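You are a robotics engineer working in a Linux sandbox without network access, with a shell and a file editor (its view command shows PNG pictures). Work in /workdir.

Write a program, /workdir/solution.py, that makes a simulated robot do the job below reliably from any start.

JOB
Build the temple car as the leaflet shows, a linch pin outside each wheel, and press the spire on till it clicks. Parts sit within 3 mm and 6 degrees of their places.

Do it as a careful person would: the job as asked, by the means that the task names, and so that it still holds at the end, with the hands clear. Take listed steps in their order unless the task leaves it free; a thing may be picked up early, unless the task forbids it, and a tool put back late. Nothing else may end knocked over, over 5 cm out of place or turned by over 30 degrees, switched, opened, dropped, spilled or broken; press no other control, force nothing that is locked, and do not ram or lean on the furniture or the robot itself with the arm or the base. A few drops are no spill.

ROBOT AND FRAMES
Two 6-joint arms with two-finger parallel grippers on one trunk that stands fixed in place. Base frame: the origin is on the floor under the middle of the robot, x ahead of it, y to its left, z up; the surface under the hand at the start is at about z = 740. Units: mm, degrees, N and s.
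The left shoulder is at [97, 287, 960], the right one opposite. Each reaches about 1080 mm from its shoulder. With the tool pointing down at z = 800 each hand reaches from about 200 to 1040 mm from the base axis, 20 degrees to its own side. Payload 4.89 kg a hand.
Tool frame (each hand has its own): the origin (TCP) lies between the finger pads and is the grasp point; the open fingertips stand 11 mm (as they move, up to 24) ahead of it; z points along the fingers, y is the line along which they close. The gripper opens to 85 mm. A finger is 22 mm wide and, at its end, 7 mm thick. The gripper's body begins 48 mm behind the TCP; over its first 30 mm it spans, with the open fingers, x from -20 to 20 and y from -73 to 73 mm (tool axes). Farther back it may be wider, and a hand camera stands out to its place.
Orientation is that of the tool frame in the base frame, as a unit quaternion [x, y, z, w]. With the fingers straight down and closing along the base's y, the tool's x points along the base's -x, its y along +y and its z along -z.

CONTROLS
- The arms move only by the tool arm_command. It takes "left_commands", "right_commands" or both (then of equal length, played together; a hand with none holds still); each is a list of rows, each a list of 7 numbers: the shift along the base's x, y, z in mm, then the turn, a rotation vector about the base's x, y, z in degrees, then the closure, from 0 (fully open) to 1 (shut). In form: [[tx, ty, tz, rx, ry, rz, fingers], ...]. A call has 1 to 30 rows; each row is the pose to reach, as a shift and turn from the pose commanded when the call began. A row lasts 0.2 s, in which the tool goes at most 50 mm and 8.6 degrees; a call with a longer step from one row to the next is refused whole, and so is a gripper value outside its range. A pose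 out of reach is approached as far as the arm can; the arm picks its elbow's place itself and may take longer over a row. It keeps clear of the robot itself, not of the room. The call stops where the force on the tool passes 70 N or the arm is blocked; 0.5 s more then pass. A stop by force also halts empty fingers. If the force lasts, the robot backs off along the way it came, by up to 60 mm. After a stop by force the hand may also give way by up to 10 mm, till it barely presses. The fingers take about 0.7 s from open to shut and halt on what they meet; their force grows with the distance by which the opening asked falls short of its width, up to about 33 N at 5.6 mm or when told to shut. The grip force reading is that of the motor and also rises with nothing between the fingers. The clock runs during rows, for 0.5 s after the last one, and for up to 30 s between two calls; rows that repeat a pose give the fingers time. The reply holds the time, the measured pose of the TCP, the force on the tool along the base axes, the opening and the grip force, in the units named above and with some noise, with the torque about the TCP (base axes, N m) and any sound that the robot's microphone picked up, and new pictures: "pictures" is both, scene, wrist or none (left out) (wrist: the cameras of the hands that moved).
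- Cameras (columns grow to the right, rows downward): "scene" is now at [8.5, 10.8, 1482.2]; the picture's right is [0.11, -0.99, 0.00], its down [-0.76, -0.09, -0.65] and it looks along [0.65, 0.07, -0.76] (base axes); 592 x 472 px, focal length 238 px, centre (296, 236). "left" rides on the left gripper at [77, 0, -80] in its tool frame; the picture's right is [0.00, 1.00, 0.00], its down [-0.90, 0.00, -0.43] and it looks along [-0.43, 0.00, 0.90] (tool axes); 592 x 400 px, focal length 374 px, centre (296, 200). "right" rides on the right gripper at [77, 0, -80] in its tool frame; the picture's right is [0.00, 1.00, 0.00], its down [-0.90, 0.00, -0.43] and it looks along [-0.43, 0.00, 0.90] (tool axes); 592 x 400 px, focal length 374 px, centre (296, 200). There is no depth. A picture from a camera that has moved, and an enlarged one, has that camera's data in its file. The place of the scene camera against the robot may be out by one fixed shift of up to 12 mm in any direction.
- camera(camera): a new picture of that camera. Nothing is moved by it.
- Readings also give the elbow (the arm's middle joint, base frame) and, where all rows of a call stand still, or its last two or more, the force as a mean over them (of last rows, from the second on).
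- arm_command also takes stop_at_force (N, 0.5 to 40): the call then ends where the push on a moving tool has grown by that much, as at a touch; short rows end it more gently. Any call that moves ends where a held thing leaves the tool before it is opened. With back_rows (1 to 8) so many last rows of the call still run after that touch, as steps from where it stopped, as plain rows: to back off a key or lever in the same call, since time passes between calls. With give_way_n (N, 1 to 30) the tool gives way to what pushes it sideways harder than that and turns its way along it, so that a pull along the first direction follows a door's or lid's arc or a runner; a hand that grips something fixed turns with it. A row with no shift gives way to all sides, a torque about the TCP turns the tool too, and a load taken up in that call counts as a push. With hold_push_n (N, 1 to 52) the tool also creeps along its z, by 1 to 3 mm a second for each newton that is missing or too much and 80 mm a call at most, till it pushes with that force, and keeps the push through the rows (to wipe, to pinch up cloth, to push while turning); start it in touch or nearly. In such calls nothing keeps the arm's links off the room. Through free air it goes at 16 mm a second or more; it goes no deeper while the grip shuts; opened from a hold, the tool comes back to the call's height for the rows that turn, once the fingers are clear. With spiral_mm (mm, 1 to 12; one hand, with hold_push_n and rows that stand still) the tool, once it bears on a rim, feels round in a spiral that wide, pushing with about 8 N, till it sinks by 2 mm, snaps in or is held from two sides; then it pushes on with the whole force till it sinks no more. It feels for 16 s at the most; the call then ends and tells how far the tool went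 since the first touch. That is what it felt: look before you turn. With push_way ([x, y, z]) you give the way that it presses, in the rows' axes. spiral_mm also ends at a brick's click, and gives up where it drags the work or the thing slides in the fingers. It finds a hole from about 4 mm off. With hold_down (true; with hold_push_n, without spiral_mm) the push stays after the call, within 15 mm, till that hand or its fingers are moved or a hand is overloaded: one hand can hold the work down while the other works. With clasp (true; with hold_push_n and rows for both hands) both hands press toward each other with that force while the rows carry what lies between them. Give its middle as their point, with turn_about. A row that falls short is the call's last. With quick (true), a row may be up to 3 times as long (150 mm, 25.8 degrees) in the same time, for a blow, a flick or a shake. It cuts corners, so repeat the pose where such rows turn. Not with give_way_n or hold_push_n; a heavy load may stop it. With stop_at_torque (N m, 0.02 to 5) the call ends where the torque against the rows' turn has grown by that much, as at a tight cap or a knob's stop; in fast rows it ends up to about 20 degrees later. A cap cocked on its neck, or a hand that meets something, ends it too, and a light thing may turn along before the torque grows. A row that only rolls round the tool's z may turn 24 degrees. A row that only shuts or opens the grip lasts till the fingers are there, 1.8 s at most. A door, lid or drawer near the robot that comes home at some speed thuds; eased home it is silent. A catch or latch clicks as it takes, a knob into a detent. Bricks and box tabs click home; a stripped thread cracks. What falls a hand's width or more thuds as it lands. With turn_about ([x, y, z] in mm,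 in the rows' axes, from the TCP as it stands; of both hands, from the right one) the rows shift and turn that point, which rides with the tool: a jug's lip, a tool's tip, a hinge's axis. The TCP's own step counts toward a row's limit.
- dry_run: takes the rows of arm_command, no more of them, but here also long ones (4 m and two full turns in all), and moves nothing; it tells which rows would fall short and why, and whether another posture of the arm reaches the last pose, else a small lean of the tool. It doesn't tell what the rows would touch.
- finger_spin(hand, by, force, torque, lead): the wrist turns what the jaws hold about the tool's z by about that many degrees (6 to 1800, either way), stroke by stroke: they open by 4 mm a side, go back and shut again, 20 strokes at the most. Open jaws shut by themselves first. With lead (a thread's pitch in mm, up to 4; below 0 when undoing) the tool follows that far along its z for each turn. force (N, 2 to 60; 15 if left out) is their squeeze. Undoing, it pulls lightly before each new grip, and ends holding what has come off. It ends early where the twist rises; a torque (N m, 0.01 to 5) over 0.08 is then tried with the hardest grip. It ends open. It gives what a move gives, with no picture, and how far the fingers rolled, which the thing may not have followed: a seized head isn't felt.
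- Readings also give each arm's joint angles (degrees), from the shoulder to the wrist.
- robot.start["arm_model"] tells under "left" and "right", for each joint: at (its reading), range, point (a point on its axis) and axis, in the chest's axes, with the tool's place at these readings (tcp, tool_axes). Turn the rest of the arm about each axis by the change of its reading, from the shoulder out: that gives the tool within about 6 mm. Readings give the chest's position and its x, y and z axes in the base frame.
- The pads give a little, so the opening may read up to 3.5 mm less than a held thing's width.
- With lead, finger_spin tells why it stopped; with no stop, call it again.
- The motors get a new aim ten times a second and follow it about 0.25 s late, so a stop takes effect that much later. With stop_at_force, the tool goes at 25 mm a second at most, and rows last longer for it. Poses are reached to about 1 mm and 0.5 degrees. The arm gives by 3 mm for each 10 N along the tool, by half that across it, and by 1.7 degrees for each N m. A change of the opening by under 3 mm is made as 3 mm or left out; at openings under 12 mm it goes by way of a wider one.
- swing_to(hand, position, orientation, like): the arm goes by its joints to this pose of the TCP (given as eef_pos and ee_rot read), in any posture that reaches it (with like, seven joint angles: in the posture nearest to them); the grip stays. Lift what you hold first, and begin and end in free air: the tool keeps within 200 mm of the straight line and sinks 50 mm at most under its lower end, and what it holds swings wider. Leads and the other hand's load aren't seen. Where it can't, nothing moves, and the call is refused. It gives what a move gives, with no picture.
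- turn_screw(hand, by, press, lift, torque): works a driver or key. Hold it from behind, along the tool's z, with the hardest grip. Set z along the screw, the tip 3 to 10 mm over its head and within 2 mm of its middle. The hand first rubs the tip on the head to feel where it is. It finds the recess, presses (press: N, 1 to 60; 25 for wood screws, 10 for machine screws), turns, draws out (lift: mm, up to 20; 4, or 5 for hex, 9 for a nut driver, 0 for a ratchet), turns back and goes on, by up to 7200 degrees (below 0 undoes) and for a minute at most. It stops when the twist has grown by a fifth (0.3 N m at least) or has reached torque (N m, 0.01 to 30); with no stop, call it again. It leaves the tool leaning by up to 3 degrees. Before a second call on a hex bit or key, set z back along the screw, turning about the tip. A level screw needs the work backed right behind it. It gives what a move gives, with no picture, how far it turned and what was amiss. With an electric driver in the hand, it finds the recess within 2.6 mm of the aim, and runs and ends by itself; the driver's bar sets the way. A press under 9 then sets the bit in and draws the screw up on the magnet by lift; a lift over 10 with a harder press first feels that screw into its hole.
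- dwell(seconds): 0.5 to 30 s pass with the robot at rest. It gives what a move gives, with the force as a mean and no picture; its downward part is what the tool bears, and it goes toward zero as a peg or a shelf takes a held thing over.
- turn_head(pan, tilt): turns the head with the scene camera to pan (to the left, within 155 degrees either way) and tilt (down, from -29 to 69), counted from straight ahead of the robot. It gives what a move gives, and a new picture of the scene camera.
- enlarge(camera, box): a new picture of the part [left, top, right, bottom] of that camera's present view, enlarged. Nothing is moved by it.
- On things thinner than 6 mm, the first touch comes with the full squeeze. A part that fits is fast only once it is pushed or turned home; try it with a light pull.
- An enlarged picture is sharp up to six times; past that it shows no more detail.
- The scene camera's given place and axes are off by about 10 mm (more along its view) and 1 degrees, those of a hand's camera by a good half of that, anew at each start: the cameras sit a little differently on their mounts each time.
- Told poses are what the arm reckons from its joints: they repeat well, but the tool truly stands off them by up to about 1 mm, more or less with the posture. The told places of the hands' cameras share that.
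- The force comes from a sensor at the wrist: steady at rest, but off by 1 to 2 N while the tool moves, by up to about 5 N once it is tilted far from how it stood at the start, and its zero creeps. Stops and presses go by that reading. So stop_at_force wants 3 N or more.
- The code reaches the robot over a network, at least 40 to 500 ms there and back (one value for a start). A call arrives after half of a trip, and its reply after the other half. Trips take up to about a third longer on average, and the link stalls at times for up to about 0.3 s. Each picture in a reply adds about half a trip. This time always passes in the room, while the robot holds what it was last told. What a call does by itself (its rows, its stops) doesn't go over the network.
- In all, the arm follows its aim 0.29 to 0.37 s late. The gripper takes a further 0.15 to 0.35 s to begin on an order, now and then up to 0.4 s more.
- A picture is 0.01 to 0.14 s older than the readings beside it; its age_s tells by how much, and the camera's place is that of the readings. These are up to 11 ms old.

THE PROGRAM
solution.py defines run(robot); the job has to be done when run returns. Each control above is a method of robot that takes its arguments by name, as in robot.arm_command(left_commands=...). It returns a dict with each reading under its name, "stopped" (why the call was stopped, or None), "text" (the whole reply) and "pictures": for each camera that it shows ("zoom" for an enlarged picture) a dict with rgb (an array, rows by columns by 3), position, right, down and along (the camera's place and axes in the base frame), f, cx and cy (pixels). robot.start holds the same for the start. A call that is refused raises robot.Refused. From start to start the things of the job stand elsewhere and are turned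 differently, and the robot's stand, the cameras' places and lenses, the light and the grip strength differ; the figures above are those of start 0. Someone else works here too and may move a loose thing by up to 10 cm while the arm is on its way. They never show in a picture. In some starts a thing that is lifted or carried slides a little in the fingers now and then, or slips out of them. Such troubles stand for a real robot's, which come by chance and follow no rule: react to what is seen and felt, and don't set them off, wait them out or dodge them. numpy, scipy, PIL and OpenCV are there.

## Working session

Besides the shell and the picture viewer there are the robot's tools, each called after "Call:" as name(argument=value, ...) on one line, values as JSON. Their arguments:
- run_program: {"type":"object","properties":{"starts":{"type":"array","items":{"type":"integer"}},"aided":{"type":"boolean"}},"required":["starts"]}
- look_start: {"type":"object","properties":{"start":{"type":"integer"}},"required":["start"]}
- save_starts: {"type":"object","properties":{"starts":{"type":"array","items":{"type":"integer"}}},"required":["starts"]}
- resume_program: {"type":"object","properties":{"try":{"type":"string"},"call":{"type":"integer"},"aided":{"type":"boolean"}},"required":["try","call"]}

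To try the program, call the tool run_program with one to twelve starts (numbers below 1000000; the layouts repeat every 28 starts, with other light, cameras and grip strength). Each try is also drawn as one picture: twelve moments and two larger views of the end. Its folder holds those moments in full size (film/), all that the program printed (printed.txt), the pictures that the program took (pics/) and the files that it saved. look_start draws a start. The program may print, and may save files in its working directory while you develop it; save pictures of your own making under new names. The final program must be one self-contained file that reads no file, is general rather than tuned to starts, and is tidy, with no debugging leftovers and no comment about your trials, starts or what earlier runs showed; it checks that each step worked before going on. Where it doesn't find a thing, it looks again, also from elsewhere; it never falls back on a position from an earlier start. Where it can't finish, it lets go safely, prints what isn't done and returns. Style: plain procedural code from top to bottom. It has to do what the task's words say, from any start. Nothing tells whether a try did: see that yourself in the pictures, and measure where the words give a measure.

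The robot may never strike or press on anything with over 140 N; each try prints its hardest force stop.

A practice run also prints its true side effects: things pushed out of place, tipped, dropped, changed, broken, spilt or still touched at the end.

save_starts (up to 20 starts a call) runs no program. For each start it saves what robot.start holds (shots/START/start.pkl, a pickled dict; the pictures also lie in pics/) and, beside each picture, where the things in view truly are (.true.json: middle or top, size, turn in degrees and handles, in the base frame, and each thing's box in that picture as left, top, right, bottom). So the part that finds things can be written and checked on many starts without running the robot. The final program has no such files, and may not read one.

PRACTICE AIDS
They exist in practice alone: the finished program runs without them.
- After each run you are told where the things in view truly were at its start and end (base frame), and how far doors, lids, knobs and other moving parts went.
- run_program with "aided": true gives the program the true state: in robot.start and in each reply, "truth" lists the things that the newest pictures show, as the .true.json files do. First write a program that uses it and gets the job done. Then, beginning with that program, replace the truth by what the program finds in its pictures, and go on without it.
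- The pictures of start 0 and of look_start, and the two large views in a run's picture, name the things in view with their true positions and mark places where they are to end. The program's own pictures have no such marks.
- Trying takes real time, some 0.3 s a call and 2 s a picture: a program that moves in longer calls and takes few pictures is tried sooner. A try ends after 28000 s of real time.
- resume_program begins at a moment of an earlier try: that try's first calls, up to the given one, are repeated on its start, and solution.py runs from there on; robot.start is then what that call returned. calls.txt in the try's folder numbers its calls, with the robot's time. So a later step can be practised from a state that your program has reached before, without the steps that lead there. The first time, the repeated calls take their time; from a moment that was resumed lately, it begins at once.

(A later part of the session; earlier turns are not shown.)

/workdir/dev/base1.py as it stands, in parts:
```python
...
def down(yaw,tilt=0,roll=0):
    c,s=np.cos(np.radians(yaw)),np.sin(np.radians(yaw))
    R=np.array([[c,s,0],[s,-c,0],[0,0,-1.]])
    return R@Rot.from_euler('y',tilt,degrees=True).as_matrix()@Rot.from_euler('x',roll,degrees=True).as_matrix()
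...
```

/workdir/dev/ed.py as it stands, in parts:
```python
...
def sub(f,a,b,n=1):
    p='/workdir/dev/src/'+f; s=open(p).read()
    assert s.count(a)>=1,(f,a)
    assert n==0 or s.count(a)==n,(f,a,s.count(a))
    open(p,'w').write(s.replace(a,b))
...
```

```bash
cd /workdir/dev/src; cat 70_handling.py 75_site.py
```

```text
# ---------------------------------------------------------------- picking up, putting down, handing over

HOVER = 85.0


def obstacles(near, without=()):
    """The things around a place, their surface points, and which thing each point belongs to."""
    things = [t for t in S.things if t not in without and t.state != 'held']
    clouds = [cloud([t], near, 330 if t.name == 'leaflet' or t.T[2, 3] > S.table.z + 60 else 230) for t in things]
    return Bag(things=things, points=np.concatenate(clouds),
               owner=np.repeat(np.arange(len(things)), [len(c) for c in clouds]))


def assess(hand, poses, blocks, around, least=1.5):
    """What it costs to use the room of these blocks at the first pose, and the loose things in the way; or None."""
    arms = [solve_arm(hand, T) for T in poses]
    if not all(reaches(hand, T) for T in poses) or abs(arms[0].joints[5] - arms[-1].joints[5]) > 90:
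        return None
    gaps = block_gaps(blocks, apply(inverse(poses[0]), around.points))
    in_way = [around.things[k] for k in np.unique(around.owner[gaps < least])]
    if any(t.state != 'loose' for t in in_way) or arm_gap(hand, poses[0], around.points[::5]) < 12:
        return None
    spare = min(np.minimum(arm.joints - JOINT_LOW, JOINT_HIGH - arm.joints).min() for arm in arms)
    twist = abs(arms[0].joints[5] - solve_arm(hand, S.aim[hand]).joints[5])
    return Bag(hand=hand, T=poses[0], in_way=in_way, gap=gaps.min(initial=40),
               cost=10 * len(in_way) + 12 / (1 + max(least, gaps.min(initial=40))) + 3 / (1 + spare) + twist / 250)


def spins_for(T, tool_z, rolls=(0,), step=15):
    """Turns about a part's z: all round for a tool along that axis, else those that bring the fingers down."""
    if abs(tool_z[2]) > 0.7:
        return [(spin, 0) for spin in range(0, 360, step)]
    return [(heading(-T[2, :3]) - heading(tool_z) + roll, roll) for roll in rolls]


def opening_for(width, play=11):
    return min(FULL_OPENING, max(width + play, 13))


def grasps(thing, hand, uses):
    """All workable ways for a hand to pick a thing up with a grip of these uses, the best first."""
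    around, found = obstacles(middle(thing), [thing]), []
    slanted = 'spare' in uses
    for lean in (0, 15, -15, 30, -30) if slanted else (0,):
        if any(option.cost < 3 + abs(lean) / 7 for option in found):
            break
        for T in [thing.T, thing.T @ turn('x', 180)][:1 + (thing.name == 'wheel')]:
            for held in [g for g in GRIPS[thing.name] if g.use in uses]:
                for spin, roll in spins_for(T, held.frame[:3, 2], (0, 12, -12, 25, -25), 30 if lean else 15):
                    C = T @ turn('z', spin) @ held.frame @ turn('y', lean)
                    option = C[2, 2] < -0.8 and grasp_at(thing, hand, held, C, around)
                    if option:
                        option.hold = inverse(option.T) @ T
                        hidden = (option.hold @ np.r_[thing.shape.centre, 1])[0] < -8
                        option.cost += abs(lean) / 7 + abs(roll) / 12 + 1.5 * (held.use == 'spare') + 0.5 * hidden
                        found.append(option)
    return sorted(found, key=lambda option: option.cost)


def grasp_at(thing, hand, held, C, around):
    """The grasp at a contact frame, as deep and as wide open as the table and the neighbours allow."""
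    if not reaches(hand, C @ shift(0, 0, held.depth - fingertip(held.width)), -3):
        return None
    best = None
    for play in (11, 7):
        opening = opening_for(held.width, play)
        fingers = finger_blocks(held.width + 2.5, opening)
        for less in np.arange(0, max(held.depth - 2.4, 0.1), 0.5):
            T = C @ shift(0, 0, held.depth - less - fingertip(held.width))
            if apply(T, block_corners(fingers))[:, 2].min() > S.table.z + 1.4 \
                    and block_gap(fingers, apply(inverse(T) @ thing.T, thing.shape.skin)) > 0.2:
                blocks = swept(hand_blocks(held.width, opening), -HOVER * Z)
                option = assess(hand, [T, T @ shift(0, 0, -HOVER)], blocks, around)
                if option and (best is None or option.cost + 0.6 < best.cost):
                    best = option
                    best.cost += 0.2 * less + 0.6 * (play < 11)
                    best.thing, best.grip, best.opening = thing, held, opening
                break
        if best and best.gap > 6:
            break
    return best


def holds(hand):
    """Whether the fingers are still on the thing that they took."""
    return S.held[hand] is not None and abs(width_of(hand) + 1 - S.held[hand].width) < 3.5


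def require_hold(hand):
    if not holds(hand):
        raise Trouble('the %s has slipped out of the fingers' % S.held[hand].name)


def check_load(hand, eye=None):
    """Measures how the held thing sits in the fingers, with their own camera or that of the other hand."""
    thing, eye = S.held[hand], eye or hand
    require_hold(hand)
    corners = block_corners(load_block(thing.hold, thing.shape) + (-9, -5, -5, 9, 5, 12, 0))
    view = look(eye, apply(tool(hand), corners))
    require_hold(hand)
    view.fingers += [Bag(shape=finger_shape(round(width_of(hand), 1)), T=tool(hand))] * (eye != hand)
    frame, others = view.tool if eye == hand else tool(hand), [t for t in S.things if t is not thing]
    thing.T = frame @ thing.hold
    if len(visible_edges(view, thing, others).points) < 35:
        return
    down = -frame[2, :3] * (1, 0, 1)
    prior = stiffness([0.7 + 2 * abs(down[0]), 0.5 + (eye != hand), 2.5], [0.5, 2, 2], frame[:3, :3])
    best = fit(thing, [view], prior, others, (4, 2, 1, 0.6))
    slides = [shift(far * way) for far in (5, 10, 16) for way in [Z] + [down] * (down[2] < 0.9)]
    slides += [shift(s * 5 * X) for s in (1, -1)] + [about(18 * Z, turn('y', a)) for a in (10, -10, 22, -22)]
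    for slide in slides:
        if best.share < 0.7:
            rival = fit(Bag(shape=thing.shape, T=frame @ slide @ thing.hold), [view], prior, others, (4, 2, 1, 0.6))
            if rival.share > best.share + 0.12 and rival.count > 20:
                best = rival
    TRACE('load', hand, eye, thing.name, 'share', best.share, best.count, 'moved', (middle(best) - middle(thing)) @ frame[:3, :3], np.degrees(rotation_vector(best.T @ inverse(thing.T))) @ frame[:3, :3], 'w', width_of(hand))
    if best.share < 0.33:
        thing.doubtful = True
        raise Trouble('the %s is not seen in the fingers' % thing.name)
    thing.T, thing.hold = best.T, inverse(frame) @ best.T


def close_on(hand, thing, hold, width):
    set_fingers(hand, 0)
    if abs(width_of(hand) + 1 - width) > 3.5:
        felt = width_of(hand)
        set_fingers(hand, opening_for(max(felt, width)))
        raise Trouble('the fingers shut to %.0f mm on the %s' % (felt, thing.name))
    thing.state, thing.hold, thing.width, thing.doubtful = 'held', hold, width_of(hand) + 1, False
    S.held[hand] = thing


def let_go(hand, state, play=9, rise=60):
    """Opens the fingers and draws them back."""
    thing, S.held[hand] = S.held[hand], None
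    thing.state = state
    set_fingers(hand, opening_for(width_of(hand), play))
    glide(hand, S.aim[hand] @ shift(0, 0, -rise), 12, 1)


def pick(option, uses):
    """Goes to a thing, looks at it again and picks it up. Tells whether it was still as planned."""
    hand, thing = option.hand, option.thing
    for _ in range(3):
        travel(hand, option.T @ shift(0, 0, -HOVER), option.opening)
        review(look(hand), middle(thing))
        options = [o for o in grasps(thing, hand, uses) if not o.in_way] if thing in S.things else []
        if not options:
            return False
        hover = option.T
        option = min(options, key=lambda o: o.cost + turned(o.T, hover) / 30)
        if distance(option.T, hover) < 15 and turned(option.T, hover) < 17:
            break
    TRACE('pick', hand, thing.name, middle(thing).round(1), option.grip.use, 'gap', option.gap, 'open', option.opening, 'yaw', heading(option.T[:3, 0]), 'slant', angle(option.T[:3, 2], -Z))
    thing.tries += 1
    S.opening[hand] = option.opening
    if feel(hand, [option.T @ shift(0, 0, -55), option.T], 5) and distance(tool(hand), option.T) > 2:
        raise Trouble('the fingers met something on the way to the %s' % thing.name)
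    close_on(hand, thing, option.hold, option.grip.width)
    glide(hand, shift(0, 0, 40) @ S.aim[hand], 8)
    check_load(hand)
    return True


def free_places(thing, hands):
    """Places on the table with room around them, outside the car's site and in the hands' reach; the best first."""
    grid = np.stack(np.meshgrid(np.arange(400, 950, 20.0), np.arange(-620, 621, 20.0), [S.table.z]), -1).reshape(-1, 3)
    grid = grid[on_table(grid, thing.shape.radius + 30)]
    grid = grid[[all(reaches(hand, shift(place + 130 * Z) @ downward(180), 8) for hand in hands) for place in grid]]
    taken = thinned(cloud([t for t in S.things if t is not thing]) * (1, 1, 0))
    space = cKDTree(taken[:, :2]).query(grid[:, :2])[0] - thing.shape.radius
    clear = cKDTree(site_points()[:, :2]).query(grid[:, :2])[0] - thing.shape.radius
    far = np.linalg.norm(grid - middle(thing), axis=1)
    cost = far / 150 + 4 * ramp(space, 45, 10) + ramp(clear, 40, 10) + 2 * ~on_table(grid, 90)
    return [grid[k] for k in np.argsort(cost) if space[k] > 10 and clear[k] > 10]


def set_down_pose(hand, also_for):
    """A pose for the held thing at a free place: at rest, or else so that it topples to rest."""
    thing = S.held[hand]
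    rests = [tilt for tilt, _ in RESTS[thing.name]] + [180] * (thing.name == 'wheel')
    blocks = swept(hand_blocks(thing.width - 1, opening_for(thing.width)), -HOVER * Z)
    now = angle(thing.T[:3, 2], Z)
    for tilt in (min(rests, key=lambda rest: abs(rest - now)), 45, now):
        tipping = swing(thing.T[:3, 2], (turn('z', heading(thing.T[:3, 2])) @ turn('y', tilt))[:3, 2])
        shaped = tipping @ pose(thing.T[:3, :3]) @ shift(-thing.shape.centre)
        lowest = min(apply(shaped, thing.shape.skin)[:, 2].min(),
                     apply(shaped @ inverse(thing.hold), block_corners(finger_blocks(thing.width - 1)))[:, 2].min() - 1)
        if (shaped @ inverse(thing.hold))[2, 2] > -0.6:
            continue
        for place in free_places(thing, {hand, also_for or hand})[:100] + free_places(thing, [hand])[:100]:
            around = obstacles(place)
            poses = [shift(place - lowest * Z) @ turn('z', a) @ shaped @ inverse(thing.hold) for a in range(0, 360, 30)]
            options = [assess(hand, [T, T @ shift(0, 0, -HOVER)], blocks, around, 6) for T in poses]
            options = [o for o in options if o and not o.in_way]
            if options:
                return min(options, key=lambda o: o.cost).T @ thing.hold
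    raise Trouble('there is no free place for the %s' % thing.name)


def put_down(hand, also_for=None):
    """Sets the held thing down at a free place, if need be one that another hand reaches too."""
    thing = S.held[hand]
    place = set_down_pose(hand, also_for)
    TRACE('put down', thing.name, place[:3, 3])
    travel(hand, shift(0, 0, 45) @ place @ inverse(thing.hold))
    if not thing.doubtful:
        check_load(hand)
    T = place @ inverse(thing.hold)
    feel(hand, [shift(0, 0, 5) @ T], 4) or feel(hand, [shift(0, 0, -0.5) @ T], 3, 2)
    require_hold(hand)
    now = angle(thing.T[:3, 2], Z)
    tilt = min([tilt for tilt, _ in RESTS[thing.name]] + [180] * (thing.name == 'wheel'), key=lambda rest: abs(rest - now))
    thing.T = resting(thing.name, tilt, heading(thing.T[:3, 2] if tilt % 180 else thing.T[:3, 0]), middle(thing))
    let_go(hand, 'loose')
    review(look(hand), middle(thing), 60)


def shove_from(thing, hand, R, push, around):
    """The shut fingers, with axes R, set down behind a thing so that they can push it this way; or None."""
    own, way = thinned(cloud([thing]), 2.5), unit(push)
    fingers, descent = finger_blocks(0), swept(hand_blocks(0), -HOVER * Z)
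    height = S.table.z + 2.5 - apply(R, block_corners(fingers))[:, 2].min()
    steps = np.outer(np.linspace(0, 1, 5), push @ R[:3, :3])
    blocks = np.concatenate([descent] + [hand_blocks(0) + np.r_[step, step, 0] for step in steps])
    for aside in (0, 7, -7, 13, -13):
        T = shift(*(middle(thing) + aside * np.cross(Z, way) - apply(R, fingertip(0) * Z))[:2], height) @ R
        if reaches(hand, T) and block_gap(fingers, apply(inverse(T), own)) == 0:
            while block_gap(descent, apply(inverse(T), own)) < 3:
                T = shift(-2 * way) @ T
            option = assess(hand, [T, T @ shift(0, 0, -HOVER), shift(push) @ T], blocks, around)
            if option:
                option.cost += abs(aside) / 6
                option.thing, option.push = thing, push
                return option
    return None


def best_shove(thing, length=43):
    """The best way to push a thing further into the open, or into reach; or None."""
    around, own, centre, plans = obstacles(middle(thing), [thing]), cloud([thing]), middle(thing), []
    low = cKDTree(np.r_[around.points[around.points[:, 2] < own[:, 2].max() + 2], [-1e4 * Z]])
    for course in range(0, 360, 15):
        push = length * turn('z', course)[:3, 0]
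        gaps = [min(40, low.query(own + share * push)[0].min()) for share in (0, 0.15, 0.4, 0.9)]
        if min(gaps) > min(gaps[0], 3) - 1.2 and on_table(centre + push, thing.shape.radius + 15):
            for hand in HANDS:
                out = (centre - SHOULDER * (1, side(hand), 1)) * (1, 1, 0)
                gain = gaps[-1] / 8 - push @ unit(out) / 6 * (np.linalg.norm(out) > 860)
                plans += [(slant / 15 - gain, hand, outward(hand, centre, slant) @ downward(course + yaw), push)
                          for slant in (0, 25, 42) for yaw in range(0, 360, 90)]
    best = None
    for cost, hand, R, push in sorted(plans, key=lambda plan: plan[0]):
        if best and cost + 2.5 > best.cost:
            break
        option = shove_from(thing, hand, R, push, around)
        if option and (best is None or option.cost + cost < best.cost):
            best = option
            best.cost += cost
    return best


def shove(option):
    hand, thing = option.hand, option.thing
    travel(hand, option.T @ shift(0, 0, -HOVER), 30)
    planned = middle(thing)
    review(look(hand), planned)
    if thing not in S.things or np.linalg.norm(middle(thing) - planned) > 1.5:
        return
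    TRACE('shove', hand, thing.name, planned, option.push)
    thing.tries += 1
    set_fingers(hand, 0)
    if not feel(hand, [option.T], 5):
        feel(hand, [shift(option.push) @ option.T], 6)
    travelled = (tool(hand) - option.T)[:3, 3] * (1, 1, 0)
    feel(hand, [shift(-0.08 * option.push) @ S.aim[hand]], 8)
    glide(hand, S.aim[hand] @ shift(0, 0, -HOVER), 12, 1)
    set_fingers(hand, 50)
    thing.T = shift(travelled) @ thing.T
    review(look(hand), middle(thing))


def move_aside(thing, also_for=None, depth=0):
    """Takes a thing to a free place with any grip, or shoves it; but first moves what is in the way of that."""
    uses = ('mount', 'give', 'spare')
    options = [o for hand in HANDS for o in grasps(thing, hand, uses)[:1]]
    if not options or thing.tries % 4 == 3:
        options = [o for o in [best_shove(thing)] if o] or options
    TRACE('move aside', thing.name, middle(thing).round(), len(options))
    if not options or depth > 2:
        thing.tries += 1
        raise Trouble('the %s cannot be got at where it lies' % thing.name)
    option = min(options, key=lambda o: o.cost)
    if option.in_way:
        move_aside(min(option.in_way, key=lambda t: t.tries), None, depth + 1)
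    elif hasattr(option, 'push'):
        shove(option)
    elif pick(option, uses):
        put_down(option.hand, also_for)


def meetings(giver):
    """Poses of both hands in which the other one can take the held thing by its mounting grip, the best first."""
    thing, taker = S.held[giver], other(giver)
    held = GRIPS[thing.name][0]
    opening = opening_for(held.width, 14)
    giving = swept(hand_blocks(thing.width - 1, opening_for(thing.width)), -50 * Z)
    taking = swept(hand_blocks(held.width, opening), -60 * Z)
    giver_skin = skin_points(Bag(lathes=[], blocks=giving), 3)
    across = heading(apply(inverse(thing.hold), Y) - inverse(thing.hold)[:3, 3])
    pairs = []
    for flip in [np.eye(4), turn('x', 180)][:1 + (thing.name == 'wheel')]:
        for spin in range(0, 360, 90):
            M = thing.hold @ turn('z', across + spin) @ flip @ held.frame @ shift(0, 0, held.depth - fingertip(held.width))
            if block_gap(taking, apply(inverse(M), giver_skin)) > 2.5:
                pairs.append((M, inverse(M) @ thing.hold @ turn('z', across + spin) @ flip))
    points = thinned(cloud([t for t in S.things if t is not thing]), 10)
    car = cKDTree(cloud([S.body])[::9, :2])
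    places = [np.array([x, y, S.table.z + z]) for z in (70, 100, 135, 180, 240) for x in range(460, 800, 55) for y in range(-270, 271, 60)]
    places = sorted((p for p in places if on_table(p, 50)), key=lambda p: p[2] / 40 + abs(p[1]) / 200 + abs(p[0] - 600) / 200
                    + 2 * ramp(car.query(p[:2])[0], 70, 20) + 1.5 * (not on_table(p, 110)))
    for place in places:
        found = []
        for M, hold in pairs:
            down, over = unit(Z + M[:3, 2]), unit(Z - M[:3, 2])
            for yaw in (0, 25, -25):
                level = np.c_[-side(giver) * Y, -Z, side(giver) * X]
                G = pose(turn('z', yaw)[:3, :3] @ level @ np.c_[over, down, np.cross(over, down)].T)
                G = shift(place - apply(G @ thing.hold, thing.shape.centre)) @ G
                poses = [(giver, G, giving), (taker, G @ M, taking)]
                if all(reaches(h, P, 8) for h, T, _ in poses for P in (T, T @ shift(0, 0, -60))) \
                        and all(room(h, T, blocks, points) > 22 for h, T, blocks in poses):
                    twist = abs(solve_arm(taker, G @ M).joints[5]) / 200
                    found.append(Bag(giver=G, taker=G @ M, hold=hold, opening=opening, cost=abs(yaw) / 25 + twist))
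        if found:
            return min(found, key=lambda meeting: meeting.cost)
    raise Trouble('there is no room to hand the %s over' % thing.name)


def hand_over(giver):
    """Turns the held thing for mounting, by passing it to the other hand."""
    thing, taker = S.held[giver], other(giver)
    meeting = meetings(giver)
    TRACE('meeting', giver, meeting.giver[:3, 3].round(), meeting.giver[:3, 0], meeting.taker[:3, 0])
    relative = inverse(meeting.giver @ thing.hold) @ meeting.taker
    travel(giver, meeting.giver)
    check_load(giver)
    travel(taker, thing.T @ relative @ shift(0, 0, -60), meeting.opening, alone=False)
    check_load(giver, taker)
    goal = thing.T @ relative
    if feel(taker, [goal @ shift(0, 0, -35), goal], 5) and distance(tool(taker), goal) > 2.5:
        raise Trouble('the hands met while handing the %s over' % thing.name)
    close_on(taker, thing, meeting.hold, GRIPS[thing.name][0].width)
    let_go(giver, 'held', 11, 50)
    check_load(taker)
# ---------------------------------------------------------------- room for the work around the body

# Half length, half width and lower height of the room, in the body's axes, that the hands need and that it takes.
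WORK_ROOM = [(121, 70, 0), (121, 99, 18), (130, 128, 72), (215, 72, 112)]
BODY_ROOM = [(41, 56, 0), (46, 62, 18), (92, 62, 18 + 5), (46, 82, 40)]


def room_points(half_x, half_y):
    return np.stack(np.meshgrid(np.linspace(-half_x, half_x, int(half_x / 3.5)),
                                np.linspace(-half_y, half_y, int(half_y / 3.5)), [0]), -1).reshape(-1, 3)


def site_points():
    """Where nothing may be put down: around the body, and on its way to the site."""
    site = S.body.T if S.site is None else S.site
    return thinned(np.concatenate([apply(between(S.body.T, site, share), room_points(125, 115))
                                   for share in np.linspace(0, 1, 8)]), 10)


def occupancy(things, height, cell=3.0):
    """A map of the table with one bit for each thing, set where it stands higher than this."""
    bits = np.zeros((int(2400 / cell), int(1800 / cell)), np.int64)
    for k, thing in enumerate(things):
        p = apply(thing.T, thing.shape.skin)
        cells = ((p[p[:, 2] > S.table.z + height, :2] + (0, 1200)) / cell).astype(int)
        for step in np.argwhere(np.ones((3, 3))) - 1:
            bits[cells[:, 1] + step[1], cells[:, 0] + step[0]] |= 1 << k
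    return lambda points: int(np.bitwise_or.reduce(bits[((points[:, 1] + 1200) / cell).astype(int), (points[:, 0] / cell).astype(int)]))


def out_of_reach(T):
    """For the body at this pose: the number of places that one hand cannot serve, and that none can."""
    poses = [[T @ slot.seat @ shift(0, 0, out) @ inverse(nominal_hold(slot.name)) for out in (0, slot.stroke + 10)]
             for slot in S.slots[:4]]
    poses = [[pose(downward(heading(P[:3, 0]))[:3, :3], apply(P, (0, 0, 0))) for P in pair] for pair in poses]
    poses += [[T @ shift(a * POST, 0, z) @ inverse(pose(T[:3, :3])) @ downward(180)] for a, z in ((1, 200), (-1, 200), (0, 360))]
    able = np.array([[all(reaches(hand, P, 3) for P in group) for hand in HANDS] for group in poses])
    return (~able.all(1)).sum(), (~able.any(1)).sum()


def nominal_hold(name):
    held = GRIPS[name][0]
    return inverse(held.frame @ shift(0, 0, held.depth - fingertip(held.width)))


def axle_grasps(site):
    """Ways to take the body by an axle and slide it to the site, the best first."""
    found = []
    way = straight(S.body.T, site, 25)
    for a, b in CORNERS:
        for yaw in (0, 180):
            G = shift(a * 72, b * AXLE_OFFSET, AXLE_HEIGHT - 8 + fingertip(14)) @ downward(yaw)
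            without_body = obstacles(middle(S.body), [S.body])
            for hand in HANDS:
                T = S.body.T @ G
                option = assess(hand, [T, shift(0, 0, HOVER) @ T], swept(hand_blocks(14, 28), -HOVER * Z), without_body, 3)
                steps = [assess(hand, [B @ G, T], hand_blocks(14, 28), obstacles(B[:3, 3], [S.body]), 4) for B in way] if option else []
                if option and all(steps):
                    option.in_way = list(dict.fromkeys(option.in_way + [t for step in steps for t in step.in_way]))
                    pull = site[:3, 3] - S.body.T[:3, 3]
                    option.cost += 10 * len(option.in_way) - (T[:3, 3] - S.body.T[:3, 3]) @ pull / (85 * np.linalg.norm(pull) + 1)
                    option.frame = G
                    found.append(option)
    return sorted(found, key=lambda option: option.cost)


def choose_site():
    """Where the body is best built up, with the loose things that are in the way of that."""
    things = [t for t in S.things if t.state in ('loose', 'fixed')]
    fixed = sum(1 << k for k, t in enumerate(things) if t.state == 'fixed')
    maps = {z: occupancy(things, z) for z in {room[2] for room in WORK_ROOM + BODY_ROOM}}
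    work, own = ([(room_points(x, y), maps[z]) for x, y, z in rooms] for rooms in (WORK_ROOM, BODY_ROOM))

    def met(T, rooms):
        bits = 0
        for points, lookup in rooms:
            bits |= lookup(apply(T, points))
        return bits

    sites = [] if S.site is None else [(-5, S.site)]
    sites += [(0, S.body.T)] + [(1.5 + np.hypot(x, y) / 150 + abs(yaw) / 30, shift(x, y, 0) @ S.body.T @ turn('z', yaw))
                                for x in range(-260, 101, 20) for y in range(-200, 201, 20) for yaw in (0, 12, -12, 24, -24)]
    best = None
    for cost, T in sorted(sites, key=lambda site: site[0]):
        if best and cost >= best.cost:
            break
        if not on_table(apply(T, [(x, y, 0) for x in (-115, 115) for y in (-85, 85)]), 25).all():
            continue
        bits = met(T, work)
        if bits & fixed or best and cost + bin(bits).count('1') >= best.cost:
            continue
        one_handed, none = out_of_reach(T)
        cost += 1.2 * one_handed + 50 * none
        if best and cost + bin(bits).count('1') >= best.cost:
            continue
        for B in straight(S.body.T, T, 8)[1:]:
            bits |= met(B, own)
        in_way = [t for k, t in enumerate(things) if bits >> k & 1]
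        if bits & fixed or best and cost + len(in_way) >= best.cost:
            continue
        stay = distance(T, S.body.T) < 6 and turned(T, S.body.T) < 3
        holds_on = [None] if stay else axle_grasps(T)
        if holds_on:
            in_way = list(dict.fromkeys(in_way + ([] if stay else holds_on[0].in_way)))
            if best is None or cost + len(in_way) < best.cost:
                best = Bag(T=T, cost=cost + len(in_way), in_way=in_way, grasp=holds_on[0])
    if best is None:
        raise Trouble('there is no room on the table to build the car')
    return best


def slide_body(option, site):
    """Takes the body by an axle and slides it over the table to the site."""
    hand = option.hand
    sight_body(hand)
    T = S.body.T @ option.frame
    if distance(T, option.T) > 8:
        return
    travel(hand, shift(0, 0, HOVER) @ T, 28)
    review(look(hand), T[:3, 3])
    if not [o for o in axle_grasps(site) if o.hand == hand and distance(o.T, T) < 1 and not o.in_way]:
        return
    if feel(hand, [T], 5) and distance(tool(hand), T) > 2:
        raise Trouble('the fingers met something on the way to the axle')
    set_fingers(hand, 0)
    gripped = abs(width_of(hand) - 13) < 3.5
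    stopped = gripped and feel(hand, [site @ option.frame], 15)
    place_body(levelled(shift(0, 0, T[2, 3] - tool(hand)[2, 3]) @ tool(hand) @ inverse(option.frame)))
    set_fingers(hand, 26)
    glide(hand, shift(0, 0, HOVER) @ S.aim[hand], 15, 0)
    sight_body(hand)
    TRACE('slid', gripped, stopped, S.body.T[:3, 3] - site[:3, 3], turned(S.body.T, site))
    if stopped or not gripped:
        raise Trouble('the body did not slide to its site')


def prepare_site():
    """Clears the room around the body, sliding it where racks, leaflet or reach leave too little."""
    for _ in range(14):
        site = choose_site()
        TRACE('site', site.T[:3, 3] - S.body.T[:3, 3], turned(site.T, S.body.T), site.cost, [t.name for t in site.in_way])
        S.site = site.T
        if site.in_way:
            move_aside(min(site.in_way, key=lambda t: (t.tries, -middle(t)[2])))
        elif site.grasp:
            slide_body(site.grasp, site.T)
            if distance(S.body.T, site.T) < 20:
                S.site = None
        else:
            S.site = None
            return
    raise Trouble('the room around the body could not be cleared')
```

```bash
cd /workdir/dev/src; cat 80_mounting.py 90_job.py; cd ..; cat x_trace.py x_run.py ed.py sumlog.sh build.py
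```

```text
# ---------------------------------------------------------------- mounting the parts

def seat_of(slot):
    """Where a part belongs; those on the mast follow the canopy as it really sits."""
    canopy = next(s for s in S.slots if s.name == 'canopy')
    if S.slots.index(slot) > S.slots.index(canopy) and canopy.part:
        return canopy.part.T @ inverse(canopy.seat) @ slot.seat
    return S.body.T @ slot.seat


def placings(hand, slot, hold):
    """All workable ways for a hand to put a part, held like this, into its place; the best first."""
    seat, shape, found = seat_of(slot), SHAPES[slot.name], []
    to_tool, width = inverse(hold), GRIPS[slot.name][0].width
    around = obstacles(seat[:3, 3], [t for t in S.things if t.name == 'canopy' and t.state == 'mounted'])
    out = hold[:3, 2] * (slot.stroke + 12)
    hands = hand_blocks(width, opening_for(width, 9))
    blocks = np.r_[swept(hands, out), swept(hands, -60 * Z)]
    path = np.concatenate([apply(seat @ shift(0, 0, z), shape.skin) for z in np.arange(0, slot.stroke + 13, 9)])
    on_path = [t for t in neighbours(Bag(shape=shape, T=seat), slot.stroke) if t.state in ('loose', 'fixed')
               and cKDTree(path).query(cloud([t]), distance_upper_bound=3.5)[0].min() < 3.5]
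    if any(t.state == 'fixed' for t in on_path):
        return []
    for spin, roll in spins_for(seat, to_tool[:3, 2], (0, 10, -10), 90 if slot.name == 'canopy' else 15):
        T = seat @ turn('z', spin) @ to_tool
        option = assess(hand, [T, T @ shift(out), T @ shift(0, 0, -60)], blocks, around, 0.8)
        if option:
            option.in_way = list(dict.fromkeys(option.in_way + on_path))
            option.cost += abs(roll) / 8 + 10 * len(on_path)
            option.slot, option.spin = slot, spin
            found.append(option)
    return sorted(found, key=lambda option: option.cost)


def best_placing(hand, name, hold):
    options = [o for slot in S.slots if slot.name == name and not slot.part for o in placings(hand, slot, hold)[:1]]
    return min(options, key=lambda option: option.cost, default=None)


def fetch(name):
    """Does the next thing that brings a part of this name toward a hand that can mount it."""
    if not named(name):
        return search(name)
    placing = {hand: best_placing(hand, name, nominal_hold(name)) for hand in HANDS}
    if not any(placing.values()):
        raise Trouble('no hand can get at the place of the %s' % name)
    plans = []
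    for thing in named(name):
        for hand in HANDS:
            for use, mounter in (('mount', hand), ('give', other(hand))):
                for option in grasps(thing, hand, (use,))[:1] if placing[mounter] else []:
                    switch = distance(S.aim[hand], rest_pose(hand)) < 10
                    plans.append((option.cost + placing[mounter].cost + 2 * thing.tries + 3 * (use == 'give') + 0.5 * switch
                                  - 2 * thing.share, option, placing[mounter]))
    if not plans:
        mounter = min((h for h in HANDS if placing[h]), key=lambda h: placing[h].cost)
        thing = min(named(name), key=lambda t: t.tries)
        direct = abs((thing.T @ GRIPS[name][0].frame)[2, 2]) > 0.8 if name != 'wheel' else abs(thing.T[2, 2]) < 0.5
        return move_aside(thing, mounter if direct else other(mounter))
    _, option, place = min(plans, key=lambda plan: plan[0])
    in_way = option.in_way + [t for t in place.in_way if t is not option.thing]
    if in_way:
        return move_aside(in_way[0])
    if pick(option, (option.grip.use,)) and option.grip.use == 'give':
        hand_over(option.hand)


def search_car(name):
    """Looks whether a part that left the fingers has dropped into one of its places."""
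    free = [slot for slot in S.slots if slot.name == name and not slot.part]
    views = views_around(2) if free else []
    for slot in free:
        slot.part = new_thing(name, seat_of(slot))
        if locate(views, slot):
            slot.part.state = 'mounted'
            S.things.append(slot.part)
        else:
            slot.part = None


def search_near(thing):
    """Looks for a thing around the place where it was last known."""
    place = np.r_[middle(thing)[:2], S.table.z + 15]
    if short_of(thing.name) and np.linalg.norm((place - middle(S.body))[:2]) < 110:
        search_car(thing.name)
    for far, within in ((300, 150), (430, 300)):
        if short_of(thing.name):
            review(view_of(nearer_hand(place), place, far), place, within)
    if short_of(thing.name):
        survey()


def search(name):
    """Looks for a part that is not on the list: over the whole table, then all round the car."""
    survey()
    if short_of(name):
        views = views_around(4)
        discover(views, [name], middle(S.body), 200)
    if short_of(name):
        search_car(name)
    if short_of(name) and not named(name):
        raise Trouble('no %s is to be seen on the table' % name)


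def refit_car(view):
    """Takes the poses of body and canopy from a view. Tells whether they were found in it."""
    found = fit(S.body, [view], stiffness([8, 8, 0.15], [0.03, 0.03, 5]), [t for t in S.things if t is not S.body])
    TRACE('car', found.share, found.count, 'moved', found.T[:3, 3] - S.body.T[:3, 3], wrap(heading(found.T[:3, 0]) - heading(S.body.T[:3, 0])))
    if found.share < 0.55 or found.count < 60:
        return False
    place_body(pose(levelled(found.T)[:3, :3], np.r_[found.T[:2, 3], S.table.z]))
    for canopy in named('canopy', 'mounted'):
        found = fit(canopy, [view], stiffness([1, 1, 0.15], [0.1, 0.1, 1]), [t for t in S.things if t is not canopy], (2.5, 1.2, 0.8))
        TRACE('canopy', found.share, found.count, 'moved', found.T[:3, 3] - canopy.T[:3, 3])
        if found.share > 0.55 and found.count > 40:
            canopy.T = found.T
    return True


def sight_car(hand, T):
    """Looks at the car past the held part, with the tool's axes as at T."""
    R, thing, best = pose(T[:3, :3]), S.held[hand], None
    target = (named('canopy', 'mounted') + [S.body])[0]
    blocks, points = blocks_of(hand), thinned(surroundings(hand))
    lens = Bag(**vars(S.lens[hand]))
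    for far in (230, 290, 360):
        for aside, up in ((0, 0.25), (0.42, 0.15), (-0.42, 0.15), (0.3, 0.3), (-0.3, 0.3)):
            P = shift(apply(target.T, (0, 0, 50)) - apply(R @ CAMERA, np.array([aside, -up, 1]) * far)) @ R
            if reaches(hand, P, 2) and room(hand, P, blocks, points) > 25:
                lens.T, lens.fingers = P @ CAMERA, [Bag(shape=finger_shape(round(width_of(hand), 1)), T=P)]
                others = [t for t in S.things if t.state in ('mounted', 'base') and t is not target]
                edges = visible_edges(lens, target, others + [Bag(shape=thing.shape, T=P @ thing.hold)])
                score = len(edges.points) / far * (1 - abs(aside) / 3)
                if best is None or score > best[0]:
                    best = score, P
    if best is not None:
        travel(hand, best[1])
    view = look(hand) if best is not None else view_of(hand, middle(S.body), 300)
    if not refit_car(view):
        sight_body(hand)
    return view


def replan(option):
    """The placing nearest to a planned one that suits how the part now sits in the fingers."""
    options = [o for o in placings(option.hand, option.slot, S.held[option.hand].hold) if not o.in_way]
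    return min(options, key=lambda o: o.cost + turned(o.T, option.T) / 30, default=None)


def standing_out(slot, thing):
    return apply(inverse(seat_of(slot)), thing.T[:3, 3])[2]


def insert(option):
    """Feeds the held part into its place, feeling round for the hole, and lets go of it there."""
    hand, slot = option.hand, option.slot
    thing = S.held[hand]

    def at(out, aside=(0, 0)):
        return seat_of(slot) @ shift(*aside, out) @ turn('z', option.spin) @ inverse(thing.hold)

    travel(hand, at(slot.stroke + 12))
    stop = 4.0 if slot.name == 'green tier' else 0.0
    for aside in ((0, 0), (0, 0), (1.5, 0), (-1.5, 0), (0, 1.5), (0, -1.5)):
        check_load(hand)
        option = replan(option)
        if not option:
            raise Trouble('the %s sits askew in the fingers' % thing.name)
        stops = [at(slot.stroke + 6, aside), at(slot.stroke + 2, aside), at(stop, aside)]
        met = feel(hand, stops, 4, 3 if slot.stroke < 30 else 5)
        TRACE('insert', slot.name, aside, 'met', met, 'out', standing_out(slot, thing), 'at', apply(inverse(seat_of(slot)), thing.T[:3, 3])[:2], 'F', force_on(hand))
        if standing_out(slot, thing) < slot.stroke - 5 or not holds(hand):
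            thing.seat, slot.part = inverse(S.body.T) @ thing.T, thing
            return let_go(hand, 'mounted', 9, 75)
        glide(hand, at(slot.stroke + 8, aside), 5)
    raise Trouble('the %s does not go into its place' % slot.name)


def locate(views, slot):
    """Fits the part of a place to views. Tells whether it is there; None if too little of it shows."""
    thing, seat = slot.part, seat_of(slot)
    others = [t for t in S.things if t is not thing]
    spin = turn('z', heading((inverse(seat) @ thing.T)[:3, 0]))
    prior, best = stiffness([0.6, 0.6, 4], [1, 1, 2], seat[:3, :3]), None
    for out in (0, *np.arange(standing_out(slot, thing), 3, -6), *np.arange(6, slot.stroke, 6)):
        found = fit(Bag(shape=thing.shape, T=seat @ shift(0, 0, out) @ spin), views, prior, others, (3, 1.5, 0.8))
        for_it, shown = sum(evidence(view, found, others) for view in views)
        if out == 0 and (shown < 60 or found.count < 12):
            return None
        found.score = found.share + for_it / max(shown, 60)
        if convincing(for_it / max(shown, 60), found.share) and (best is None or found.score > best.score + 0.15):
            best = found
        if best and best.score > 1.25:
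            break
    TRACE('seated', slot.name, S.slots.index(slot), best and ('share', round(best.share, 2), best.count, 'score', round(best.score, 2), apply(inverse(seat), best.T[:3, 3]), round(angle(best.T[:3, 2], seat[:3, 2]), 1)))
    if best is None or np.hypot(*apply(inverse(seat), best.T[:3, 3])[:2]) > 3:
        return False
    thing.T, thing.seat = best.T, inverse(S.body.T) @ best.T
    return True


def views_around(count):
    """Slanting views of the car from sides far apart, each set right by the body that it shows."""
    top = max(middle(t)[2] for t in S.things if t.state in ('base', 'mounted'))
    target, far = np.r_[S.body.T[:2, 3], (S.table.z + top) / 2], 230 + 0.7 * (top - S.table.z)
    views, used = [], []
    for _ in range(count):
        spots = [(min([abs(wrap(yaw - u)) for u in used] + [150]) - abs(lean + 15) + 10 * (yaw % 90 > 0)
                  - 40 * (distance(S.aim[hand], rest_pose(hand)) < 10), yaw, hand, lean)
                 for yaw in range(0, 360, 45) for hand in HANDS for lean in (-15, 0)]
        for _, yaw, hand, lean in sorted(spots, reverse=True):
            T = vantage(hand, target, heading(S.body.T[:3, 0]) + yaw, far, lean)
            if T is not None:
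                used.append(yaw)
                travel(hand, T, FULL_OPENING)
                view = look(hand)
                before = S.body.T
                if refit_car(view) and views:
                    view.T = before @ inverse(S.body.T) @ view.T
                    place_body(before)
                views.append(view)
                break
    return views


def push_home(slot):
    """Takes a part that stands out of its place in the fingers again, and pushes it in."""
    thing, hold, seat = slot.part, nominal_hold(slot.name), seat_of(slot)
    out, width = standing_out(slot, thing), GRIPS[slot.name][0].width
    thing.state, thing.tries = 'held', thing.tries + 1
    options = [o for hand in HANDS for o in placings(hand, slot, hold)[:1] if not o.in_way]
    thing.state = 'mounted'
    if not options:
        return
    option = min(options, key=lambda o: o.cost)
    hand, T = option.hand, shift(out * seat[:3, 2]) @ option.T
    TRACE('push home', slot.name, out)
    travel(hand, T @ shift(0, 0, -60), opening_for(width, 9))
    if not feel(hand, [T], 5):
        set_fingers(hand, 0)
        if abs(width_of(hand) + 1 - width) < 3.5:
            feel(hand, [option.T], 4 if slot.name == 'wheel' else 12, 3)
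            thing.T = tool(hand) @ hold
            thing.seat = inverse(S.body.T) @ thing.T
        set_fingers(hand, opening_for(width, 9))
    glide(hand, S.aim[hand] @ shift(0, 0, -75), 12, 1)


def sits_well(slot):
    leeway = 2.0 if slot.name == 'wheel' else 2.8
    return standing_out(slot, slot.part) < leeway and angle(slot.part.T[:3, 2], seat_of(slot)[:3, 2]) < 5


def inspect(slots):
    """Looks at these places from several sides, frees those that are empty, and pushes home what stands out."""
    for last in (False, False, True):
        views = views_around(3)
        for slot in slots:
            if locate(views, slot) is False:
                lose(slot.part)
                slot.part = None
        if not all(slot.part for slot in slots):
            raise Trouble('a part is not in its place')
        slots = [slot for slot in slots if not sits_well(slot)]
        if last or not slots:
            return
        for slot in slots:
            push_home(slot)


def mount(hand):
    """Puts the held part into a free place of its kind, and checks that it sits there."""
    thing = S.held[hand]
    option = best_placing(hand, thing.name, thing.hold)
    if option and not option.in_way:
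        review(sight_car(hand, option.T), option.T[:3, 3], 90)
        option = replan(option)
    if not option or option.in_way:
        return put_down(hand, other(hand))
    slot = option.slot
    TRACE('mount', hand, thing.name, S.slots.index(slot), 'gap', option.gap, 'yaw', heading(option.T[:3, 0]))
    insert(option)
    view = look(hand)
    if not (refit_car(view) and locate([view], slot) and sits_well(slot)):
        inspect([slot])


def press_spire():
    """Presses on the spire's tip with one of the shut fingers, harder and harder till it clicks."""
    slot = S.slots[-1]
    tip = seat_of(slot)[:3, 3] + (SHAPES['spire'].skin[:, 2].max() + 2) * Z
    around = obstacles(tip, [slot.part])
    options = [assess(hand, [T, shift(0, 0, 50) @ T], hand_blocks(0), around) for hand in HANDS
               for yaw in range(0, 360, 30) for T in [shift(tip) @ downward(yaw) @ shift(0, 3.5, -fingertip(0))]]
    options = [o for o in options if o]
    if not options:
        raise Trouble('no hand can get over the spire')
    option = min(options, key=lambda o: o.cost + distance(o.T, S.aim[o.hand]) / 200)
    hand = option.hand
    travel(hand, shift(0, 0, 30) @ option.T, 0)
    if feel(hand, [shift(0, 0, 8) @ option.T, shift(0, 0, -6) @ option.T], 4, 2.5):
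        for force in (15, 24, 33, 42, 52, 52):
            if not S.clicked:
                play({hand: [S.aim[hand]] * 8}, 0, hold_push_n=force)
                TRACE('press', force, tool(hand)[2, 3] - option.T[2, 3], force_on(hand), S.clicked)
    glide(hand, shift(0, 0, 80) @ S.aim[hand], 8)
    if not S.clicked:
        raise Trouble('the spire has not clicked')
# ---------------------------------------------------------------- the job

def recover():
    """After a trouble: writes off what has left the fingers, backs the hands off and sets down what they hold."""
    if S.held['left'] and S.held['left'] is S.held['right']:
        S.held['left' if holds('right') else 'right'] = None
    for hand in HANDS:
        thing = S.held[hand]
        if thing and not holds(hand):
            S.held[hand] = None
            lose(thing)
    for hand in sorted(HANDS, key=lambda h: S.held[h] is not None):
        if not S.held[hand]:
            S.opening[hand] = max(S.opening[hand], opening_for(width_of(hand), 0))
        if room(hand, S.aim[hand], blocks_of(hand), surroundings(hand)) < 25:
            back = S.aim[hand] @ shift(0, 0, -50)
            feel(hand, [back if reaches(hand, back, -4) else shift(0, 0, 40) @ S.aim[hand]], 12)
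    for hand in HANDS:
        if S.held[hand]:
            put_down(hand)


def get_ready():
    """Finds the body, calibrates both cameras on it, lists the parts and makes room."""
    if not S.body:
        rest_both()
        find_body()
        S.body = named('body')[0]
        S.body.state = 'base'
    first = nearer_hand(middle(S.body))
    for hand in (first, other(first)):
        if not S.calibrated[hand]:
            calibrate(hand)
    if not S.surveys:
        survey()
    prepare_site()
    S.ready = True


def next_step():
    """Does the next thing that the leaflet asks for. Tells whether the job is done."""
    count = next((k for k, slot in enumerate(S.slots) if not slot.part), len(S.slots))
    name = S.slots[count].name if count < len(S.slots) else None
    TRACE('== step', name)
    if S.lost:
        search_near(S.lost.pop())
    elif not S.ready:
        get_ready()
    elif name is None and not S.clicked:
        press_spire()
    elif name in ('pin', 'canopy', None) and name not in S.inspected:
        inspect(S.slots[:count])
        S.inspected.add(name)
    elif name is None:
        return True
    else:
        fetch(name)
        for hand in HANDS:
            if S.held[hand]:
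                mount(hand)
    return False


def stand_clear():
    """Lets go of whatever is still held, as low as it can, and takes both hands out of the way."""
    for step in (recover, recover, let_go_anywhere, rest_both):
        try:
            step()
        except (Trouble, S.robot.Refused) as trouble:
            print('While standing clear:', trouble)


def let_go_anywhere():
    for hand in HANDS:
        if S.held[hand]:
            drop = apply(S.held[hand].T, S.held[hand].shape.skin)[:, 2].min() - S.table.z
            feel(hand, [shift(0, 0, -drop) @ S.aim[hand]], 4)
            let_go(hand, 'loose')


def report():
    missing = ['a %s is not mounted' % slot.name for slot in S.slots if not slot.part]
    missing += ['a %s does not sit right' % slot.name for slot in S.slots if slot.part and not sits_well(slot)]
    missing += ['the spire has not clicked'] * (not S.clicked)
    print('Not done: ' + '; '.join(missing) if missing else 'The temple car is built and its spire has clicked.')


def run(robot):
    begin(robot)
    most, idle, setbacks, troubled = 0, 0, 0, False
    while idle < 30 and setbacks < 9:
        try:
            if troubled:
                recover()
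            troubled = False
            if next_step():
                break
        except (Trouble, robot.Refused) as trouble:
            TRACE('TROUBLE', trouble)
            print('Setback:', trouble)
            setbacks, troubled = setbacks + 1, True
        idle += 1
        if sum(slot.part is not None for slot in S.slots) > most:
            most, idle, setbacks = most + 1, 0, 0
    if troubled or any(S.held.values()):
        stand_clear()
    else:
        rest_both()
    report()
import pickle, time, traceback, sys
np.set_printoptions(precision=2, suppress=True, linewidth=200)
_LOG = open('log.txt', 'w'); _VIEWS = open('views.pkl', 'wb'); _N = [0, 0]; _T0 = time.time()
def TRACE(*a):
    print('%6.1f c%d v%d' % (S.readings.get('clock', 0), _N[1], _N[0] - 1), *[round(x, 2) if isinstance(x, float) else x for x in a], file=_LOG, flush=True)
def KEEP(hand, view):
    d = {k: v for k, v in vars(view).items() if k in ('told', 'T', 'f', 'c', 'balance', 'tool')}
    d.update(hand=hand, png=cv2.imencode('.webp', np.ascontiguousarray(view.rgb), [cv2.IMWRITE_WEBP_QUALITY, 101])[1], truth=S.readings.get('truth'), clock=S.readings['clock'], width=width_of(hand) if hand in HANDS else None,
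             table=vars(S.table).copy(), caller=[f.name for f in traceback.extract_stack()[-6:-1]],
             things=[{k: v for k, v in vars(t).items() if k in ('name', 'T', 'state', 'hold', 'seat')} for t in S.things])
    pickle.dump(d, _VIEWS); _VIEWS.flush(); _N[0] += 1
class _Counted:
    def __init__(self, robot): self.robot = robot; self.start = robot.start; self.Refused = robot.Refused
    def __getattr__(self, name):
        def call(**k):
            _N[1] += 1
            r = getattr(self.robot, name)(**k)
            if r.get('stopped'): TRACE('   stop:', r['stopped'][:100], {h: r[h + '_ft_force'] for h in HANDS if h + '_commands' in k})
            if r.get('heard'): TRACE('   heard:', r['heard'])
            return r
        return call
_run = run
def run(robot):
    try:
        _run(_Counted(robot))
    except Exception:
        TRACE(traceback.format_exc()); print('EXC')
    TRACE('end', time.time() - _T0)
import re,sys
def sub(f,a,b,n=1):
    p='/workdir/dev/src/'+f; s=open(p).read()
    assert s.count(a)>=1,(f,a)
    assert n==0 or s.count(a)==n,(f,a,s.count(a))
    open(p,'w').write(s.replace(a,b))
def fn(f,name,new):
    """replace top-level def `name` by text (may hold several defs; '' deletes)"""
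    p='/workdir/dev/src/'+f; s=open(p).read()
    m=re.search(r'^def %s\(.*?(?=^\S|\Z)'%name,s,re.S|re.M); 
    m=re.search(r'^def %s\([^\n]*\n(?:(?:[ \t]+[^\n]*)?\n?)*'%name,s,re.M); assert m,name
    s=s[:m.start()]+(new.strip('\n')+'\n\n\n' if new else '')+s[m.end():]
    open(p,'w').write(s.rstrip('\n')+'\n')
#!/bin/bash
# one summary per run folder
for d in "$@"; do echo "== $d: $(tail -1 /workdir/runs/$d/printed.txt | cut -c1-150) | $(tail -1 /workdir/runs/$d/log.txt)"; grep -e TROUBLE -e 'heard' -e shove -e 'push home' -e Error -e 'left the tool' /workdir/runs/$d/log.txt | cut -c1-${W:-130} | head -${N:-12}; done
import sys,glob,os
def source(skip=()):
    fs=[f for f in sorted(glob.glob('/workdir/dev/src/*.py')) if os.path.basename(f)[:2] not in skip]
    return '\n\n'.join(open(f).read().strip('\n')+'\n' for f in fs)
if __name__=='__main__':
    s=source()
    for extra in sys.argv[1:]: s+='\n\n'+open(extra).read()
    open('/workdir/solution.py','w').write(s)
    print(len(s.splitlines()),'lines')
```

```bash
cd /workdir/dev; grep -n '\] \* (' src/*.py; grep -n '\]\[:1 + ' src/*.py; python3 - <<'E'
from ed import *
sub('70_handling.py',"[Z] + [down] * (down[2] < 0.9)]","([Z, down] if down[2] < 0.9 else [Z])]")
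E
grep -v -e ' score ' -e ' -> ' -e confirm -e '^  ' -e ' cal ' ../runs/014_start1/log.txt | cut -c1-220 | tail -40
```

```text
src/30_vision.py:87:    normals = along[keep][:, ::-1] * (1, -1) / length[keep, None]
src/30_vision.py:113:    aside = edges.normals[:, None, ::-1] * (1, -1)
src/40_arms.py:123:            gap = min(gap, np.linalg.norm(points - a - s[:, None] * (b - a), axis=1).min())
src/50_motion.py:66:    ways = {hand: way + way[-1:] * (length - len(way)) for hand, way in ways.items()}
src/55_finding.py:115:        view.gains = (1.5 * fits - 0.5 - 0.5 * maps[PLAIN] * (1 - fits)) * (1 - maps[DARK] * (1 - fits))
src/55_finding.py:205:            areas = stats[:, 4] * (np.linalg.norm(places - view.T[:3, 3], axis=1) / view.f) ** 2
src/60_looking.py:198:    leaflet = find_leaflet(views, named('leaflet', 'fixed')[0].T[:3, 3] * (1, 1, 0) + S.table.z * Z, 40)
src/70_handling.py:101:    view.fingers += [Bag(shape=finger_shape(round(width_of(hand), 1)), T=tool(hand))] * (eye != hand)
src/70_handling.py:106:    down = -frame[2, :3] * (1, 0, 1)
src/70_handling.py:109:    slides = [shift(far * way) for far in (5, 10, 16) for way in [Z] + [down] * (down[2] < 0.9)]
src/70_handling.py:181:    rests = [tilt for tilt, _ in RESTS[thing.name]] + [180] * (thing.name == 'wheel')
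src/70_handling.py:213:    tilt = min([tilt for tilt, _ in RESTS[thing.name]] + [180] * (thing.name == 'wheel'), key=lambda rest: abs(rest - now))
src/70_handling.py:275:    travelled = (tool(hand) - option.T)[:3, 3] * (1, 1, 0)
src/80_mounting.py:16:    out = hold[:3, 2] * (slot.stroke + 12)
src/90_job.py:84:    missing += ['the spire has not clicked'] * (not S.clicked)
src/70_handling.py:47:        for T in [thing.T, thing.T @ turn('x', 180)][:1 + (thing.name == 'wheel')]:
src/70_handling.py:312:    for flip in [np.eye(4), turn('x', 180)][:1 + (thing.name == 'wheel')]:
 106.8 c47 v22 leaflet [873.  40. 740.] 4.5 16.8
 106.8 c47 v22 survey 
 106.8 c47 v22 site [0. 0. 0.] 0.0 1.0 ['pin']
 106.8 c47 v22 move aside pin [ 631. -108.  746.] 2
 138.6 c50 v23 pick left pin [ 630.7 -107.8  745.8] give gap 6.47 open 15.8 yaw 21.39 slant 0.0
 145.9 c53 v23    stop: stopped in row 5 (left hand): the held thing left the tool; the commanded pose is now the measured o {'left': [0.1, 0.1, -0.3]}
 147.5 c53 v23 TROUBLE stopped in row 5 (left hand): the held thing left the tool; the commanded pose is now the measured one
 150.5 c54 v23 == step wheel
 160.0 c57 v24 == step wheel
 160.0 c57 v24 site [0. 0. 0.] 0.0 -4.0 ['pin']
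 160.0 c57 v24 move aside pin [ 628. -107.  746.] 2
 172.5 c61 v25 pick left pin [ 628.1 -107.   745.8] give gap 6.89 open 15.8 yaw 20.12 slant 0.0
 181.9 c65 v26 Traceback (most recent call last):
TypeError: can't multiply sequence by non-int of type 'numpy.bool'

 181.9 c65 v26 end 241.95
```

```bash
cd /workdir/dev; python3 build.py x_trace.py x_run.py; nproc; free -g | head -2
```

```text
2372 lines
2
               total        used        free      shared  buff/cache   available
Mem:               3           0           3           0           0           3
```

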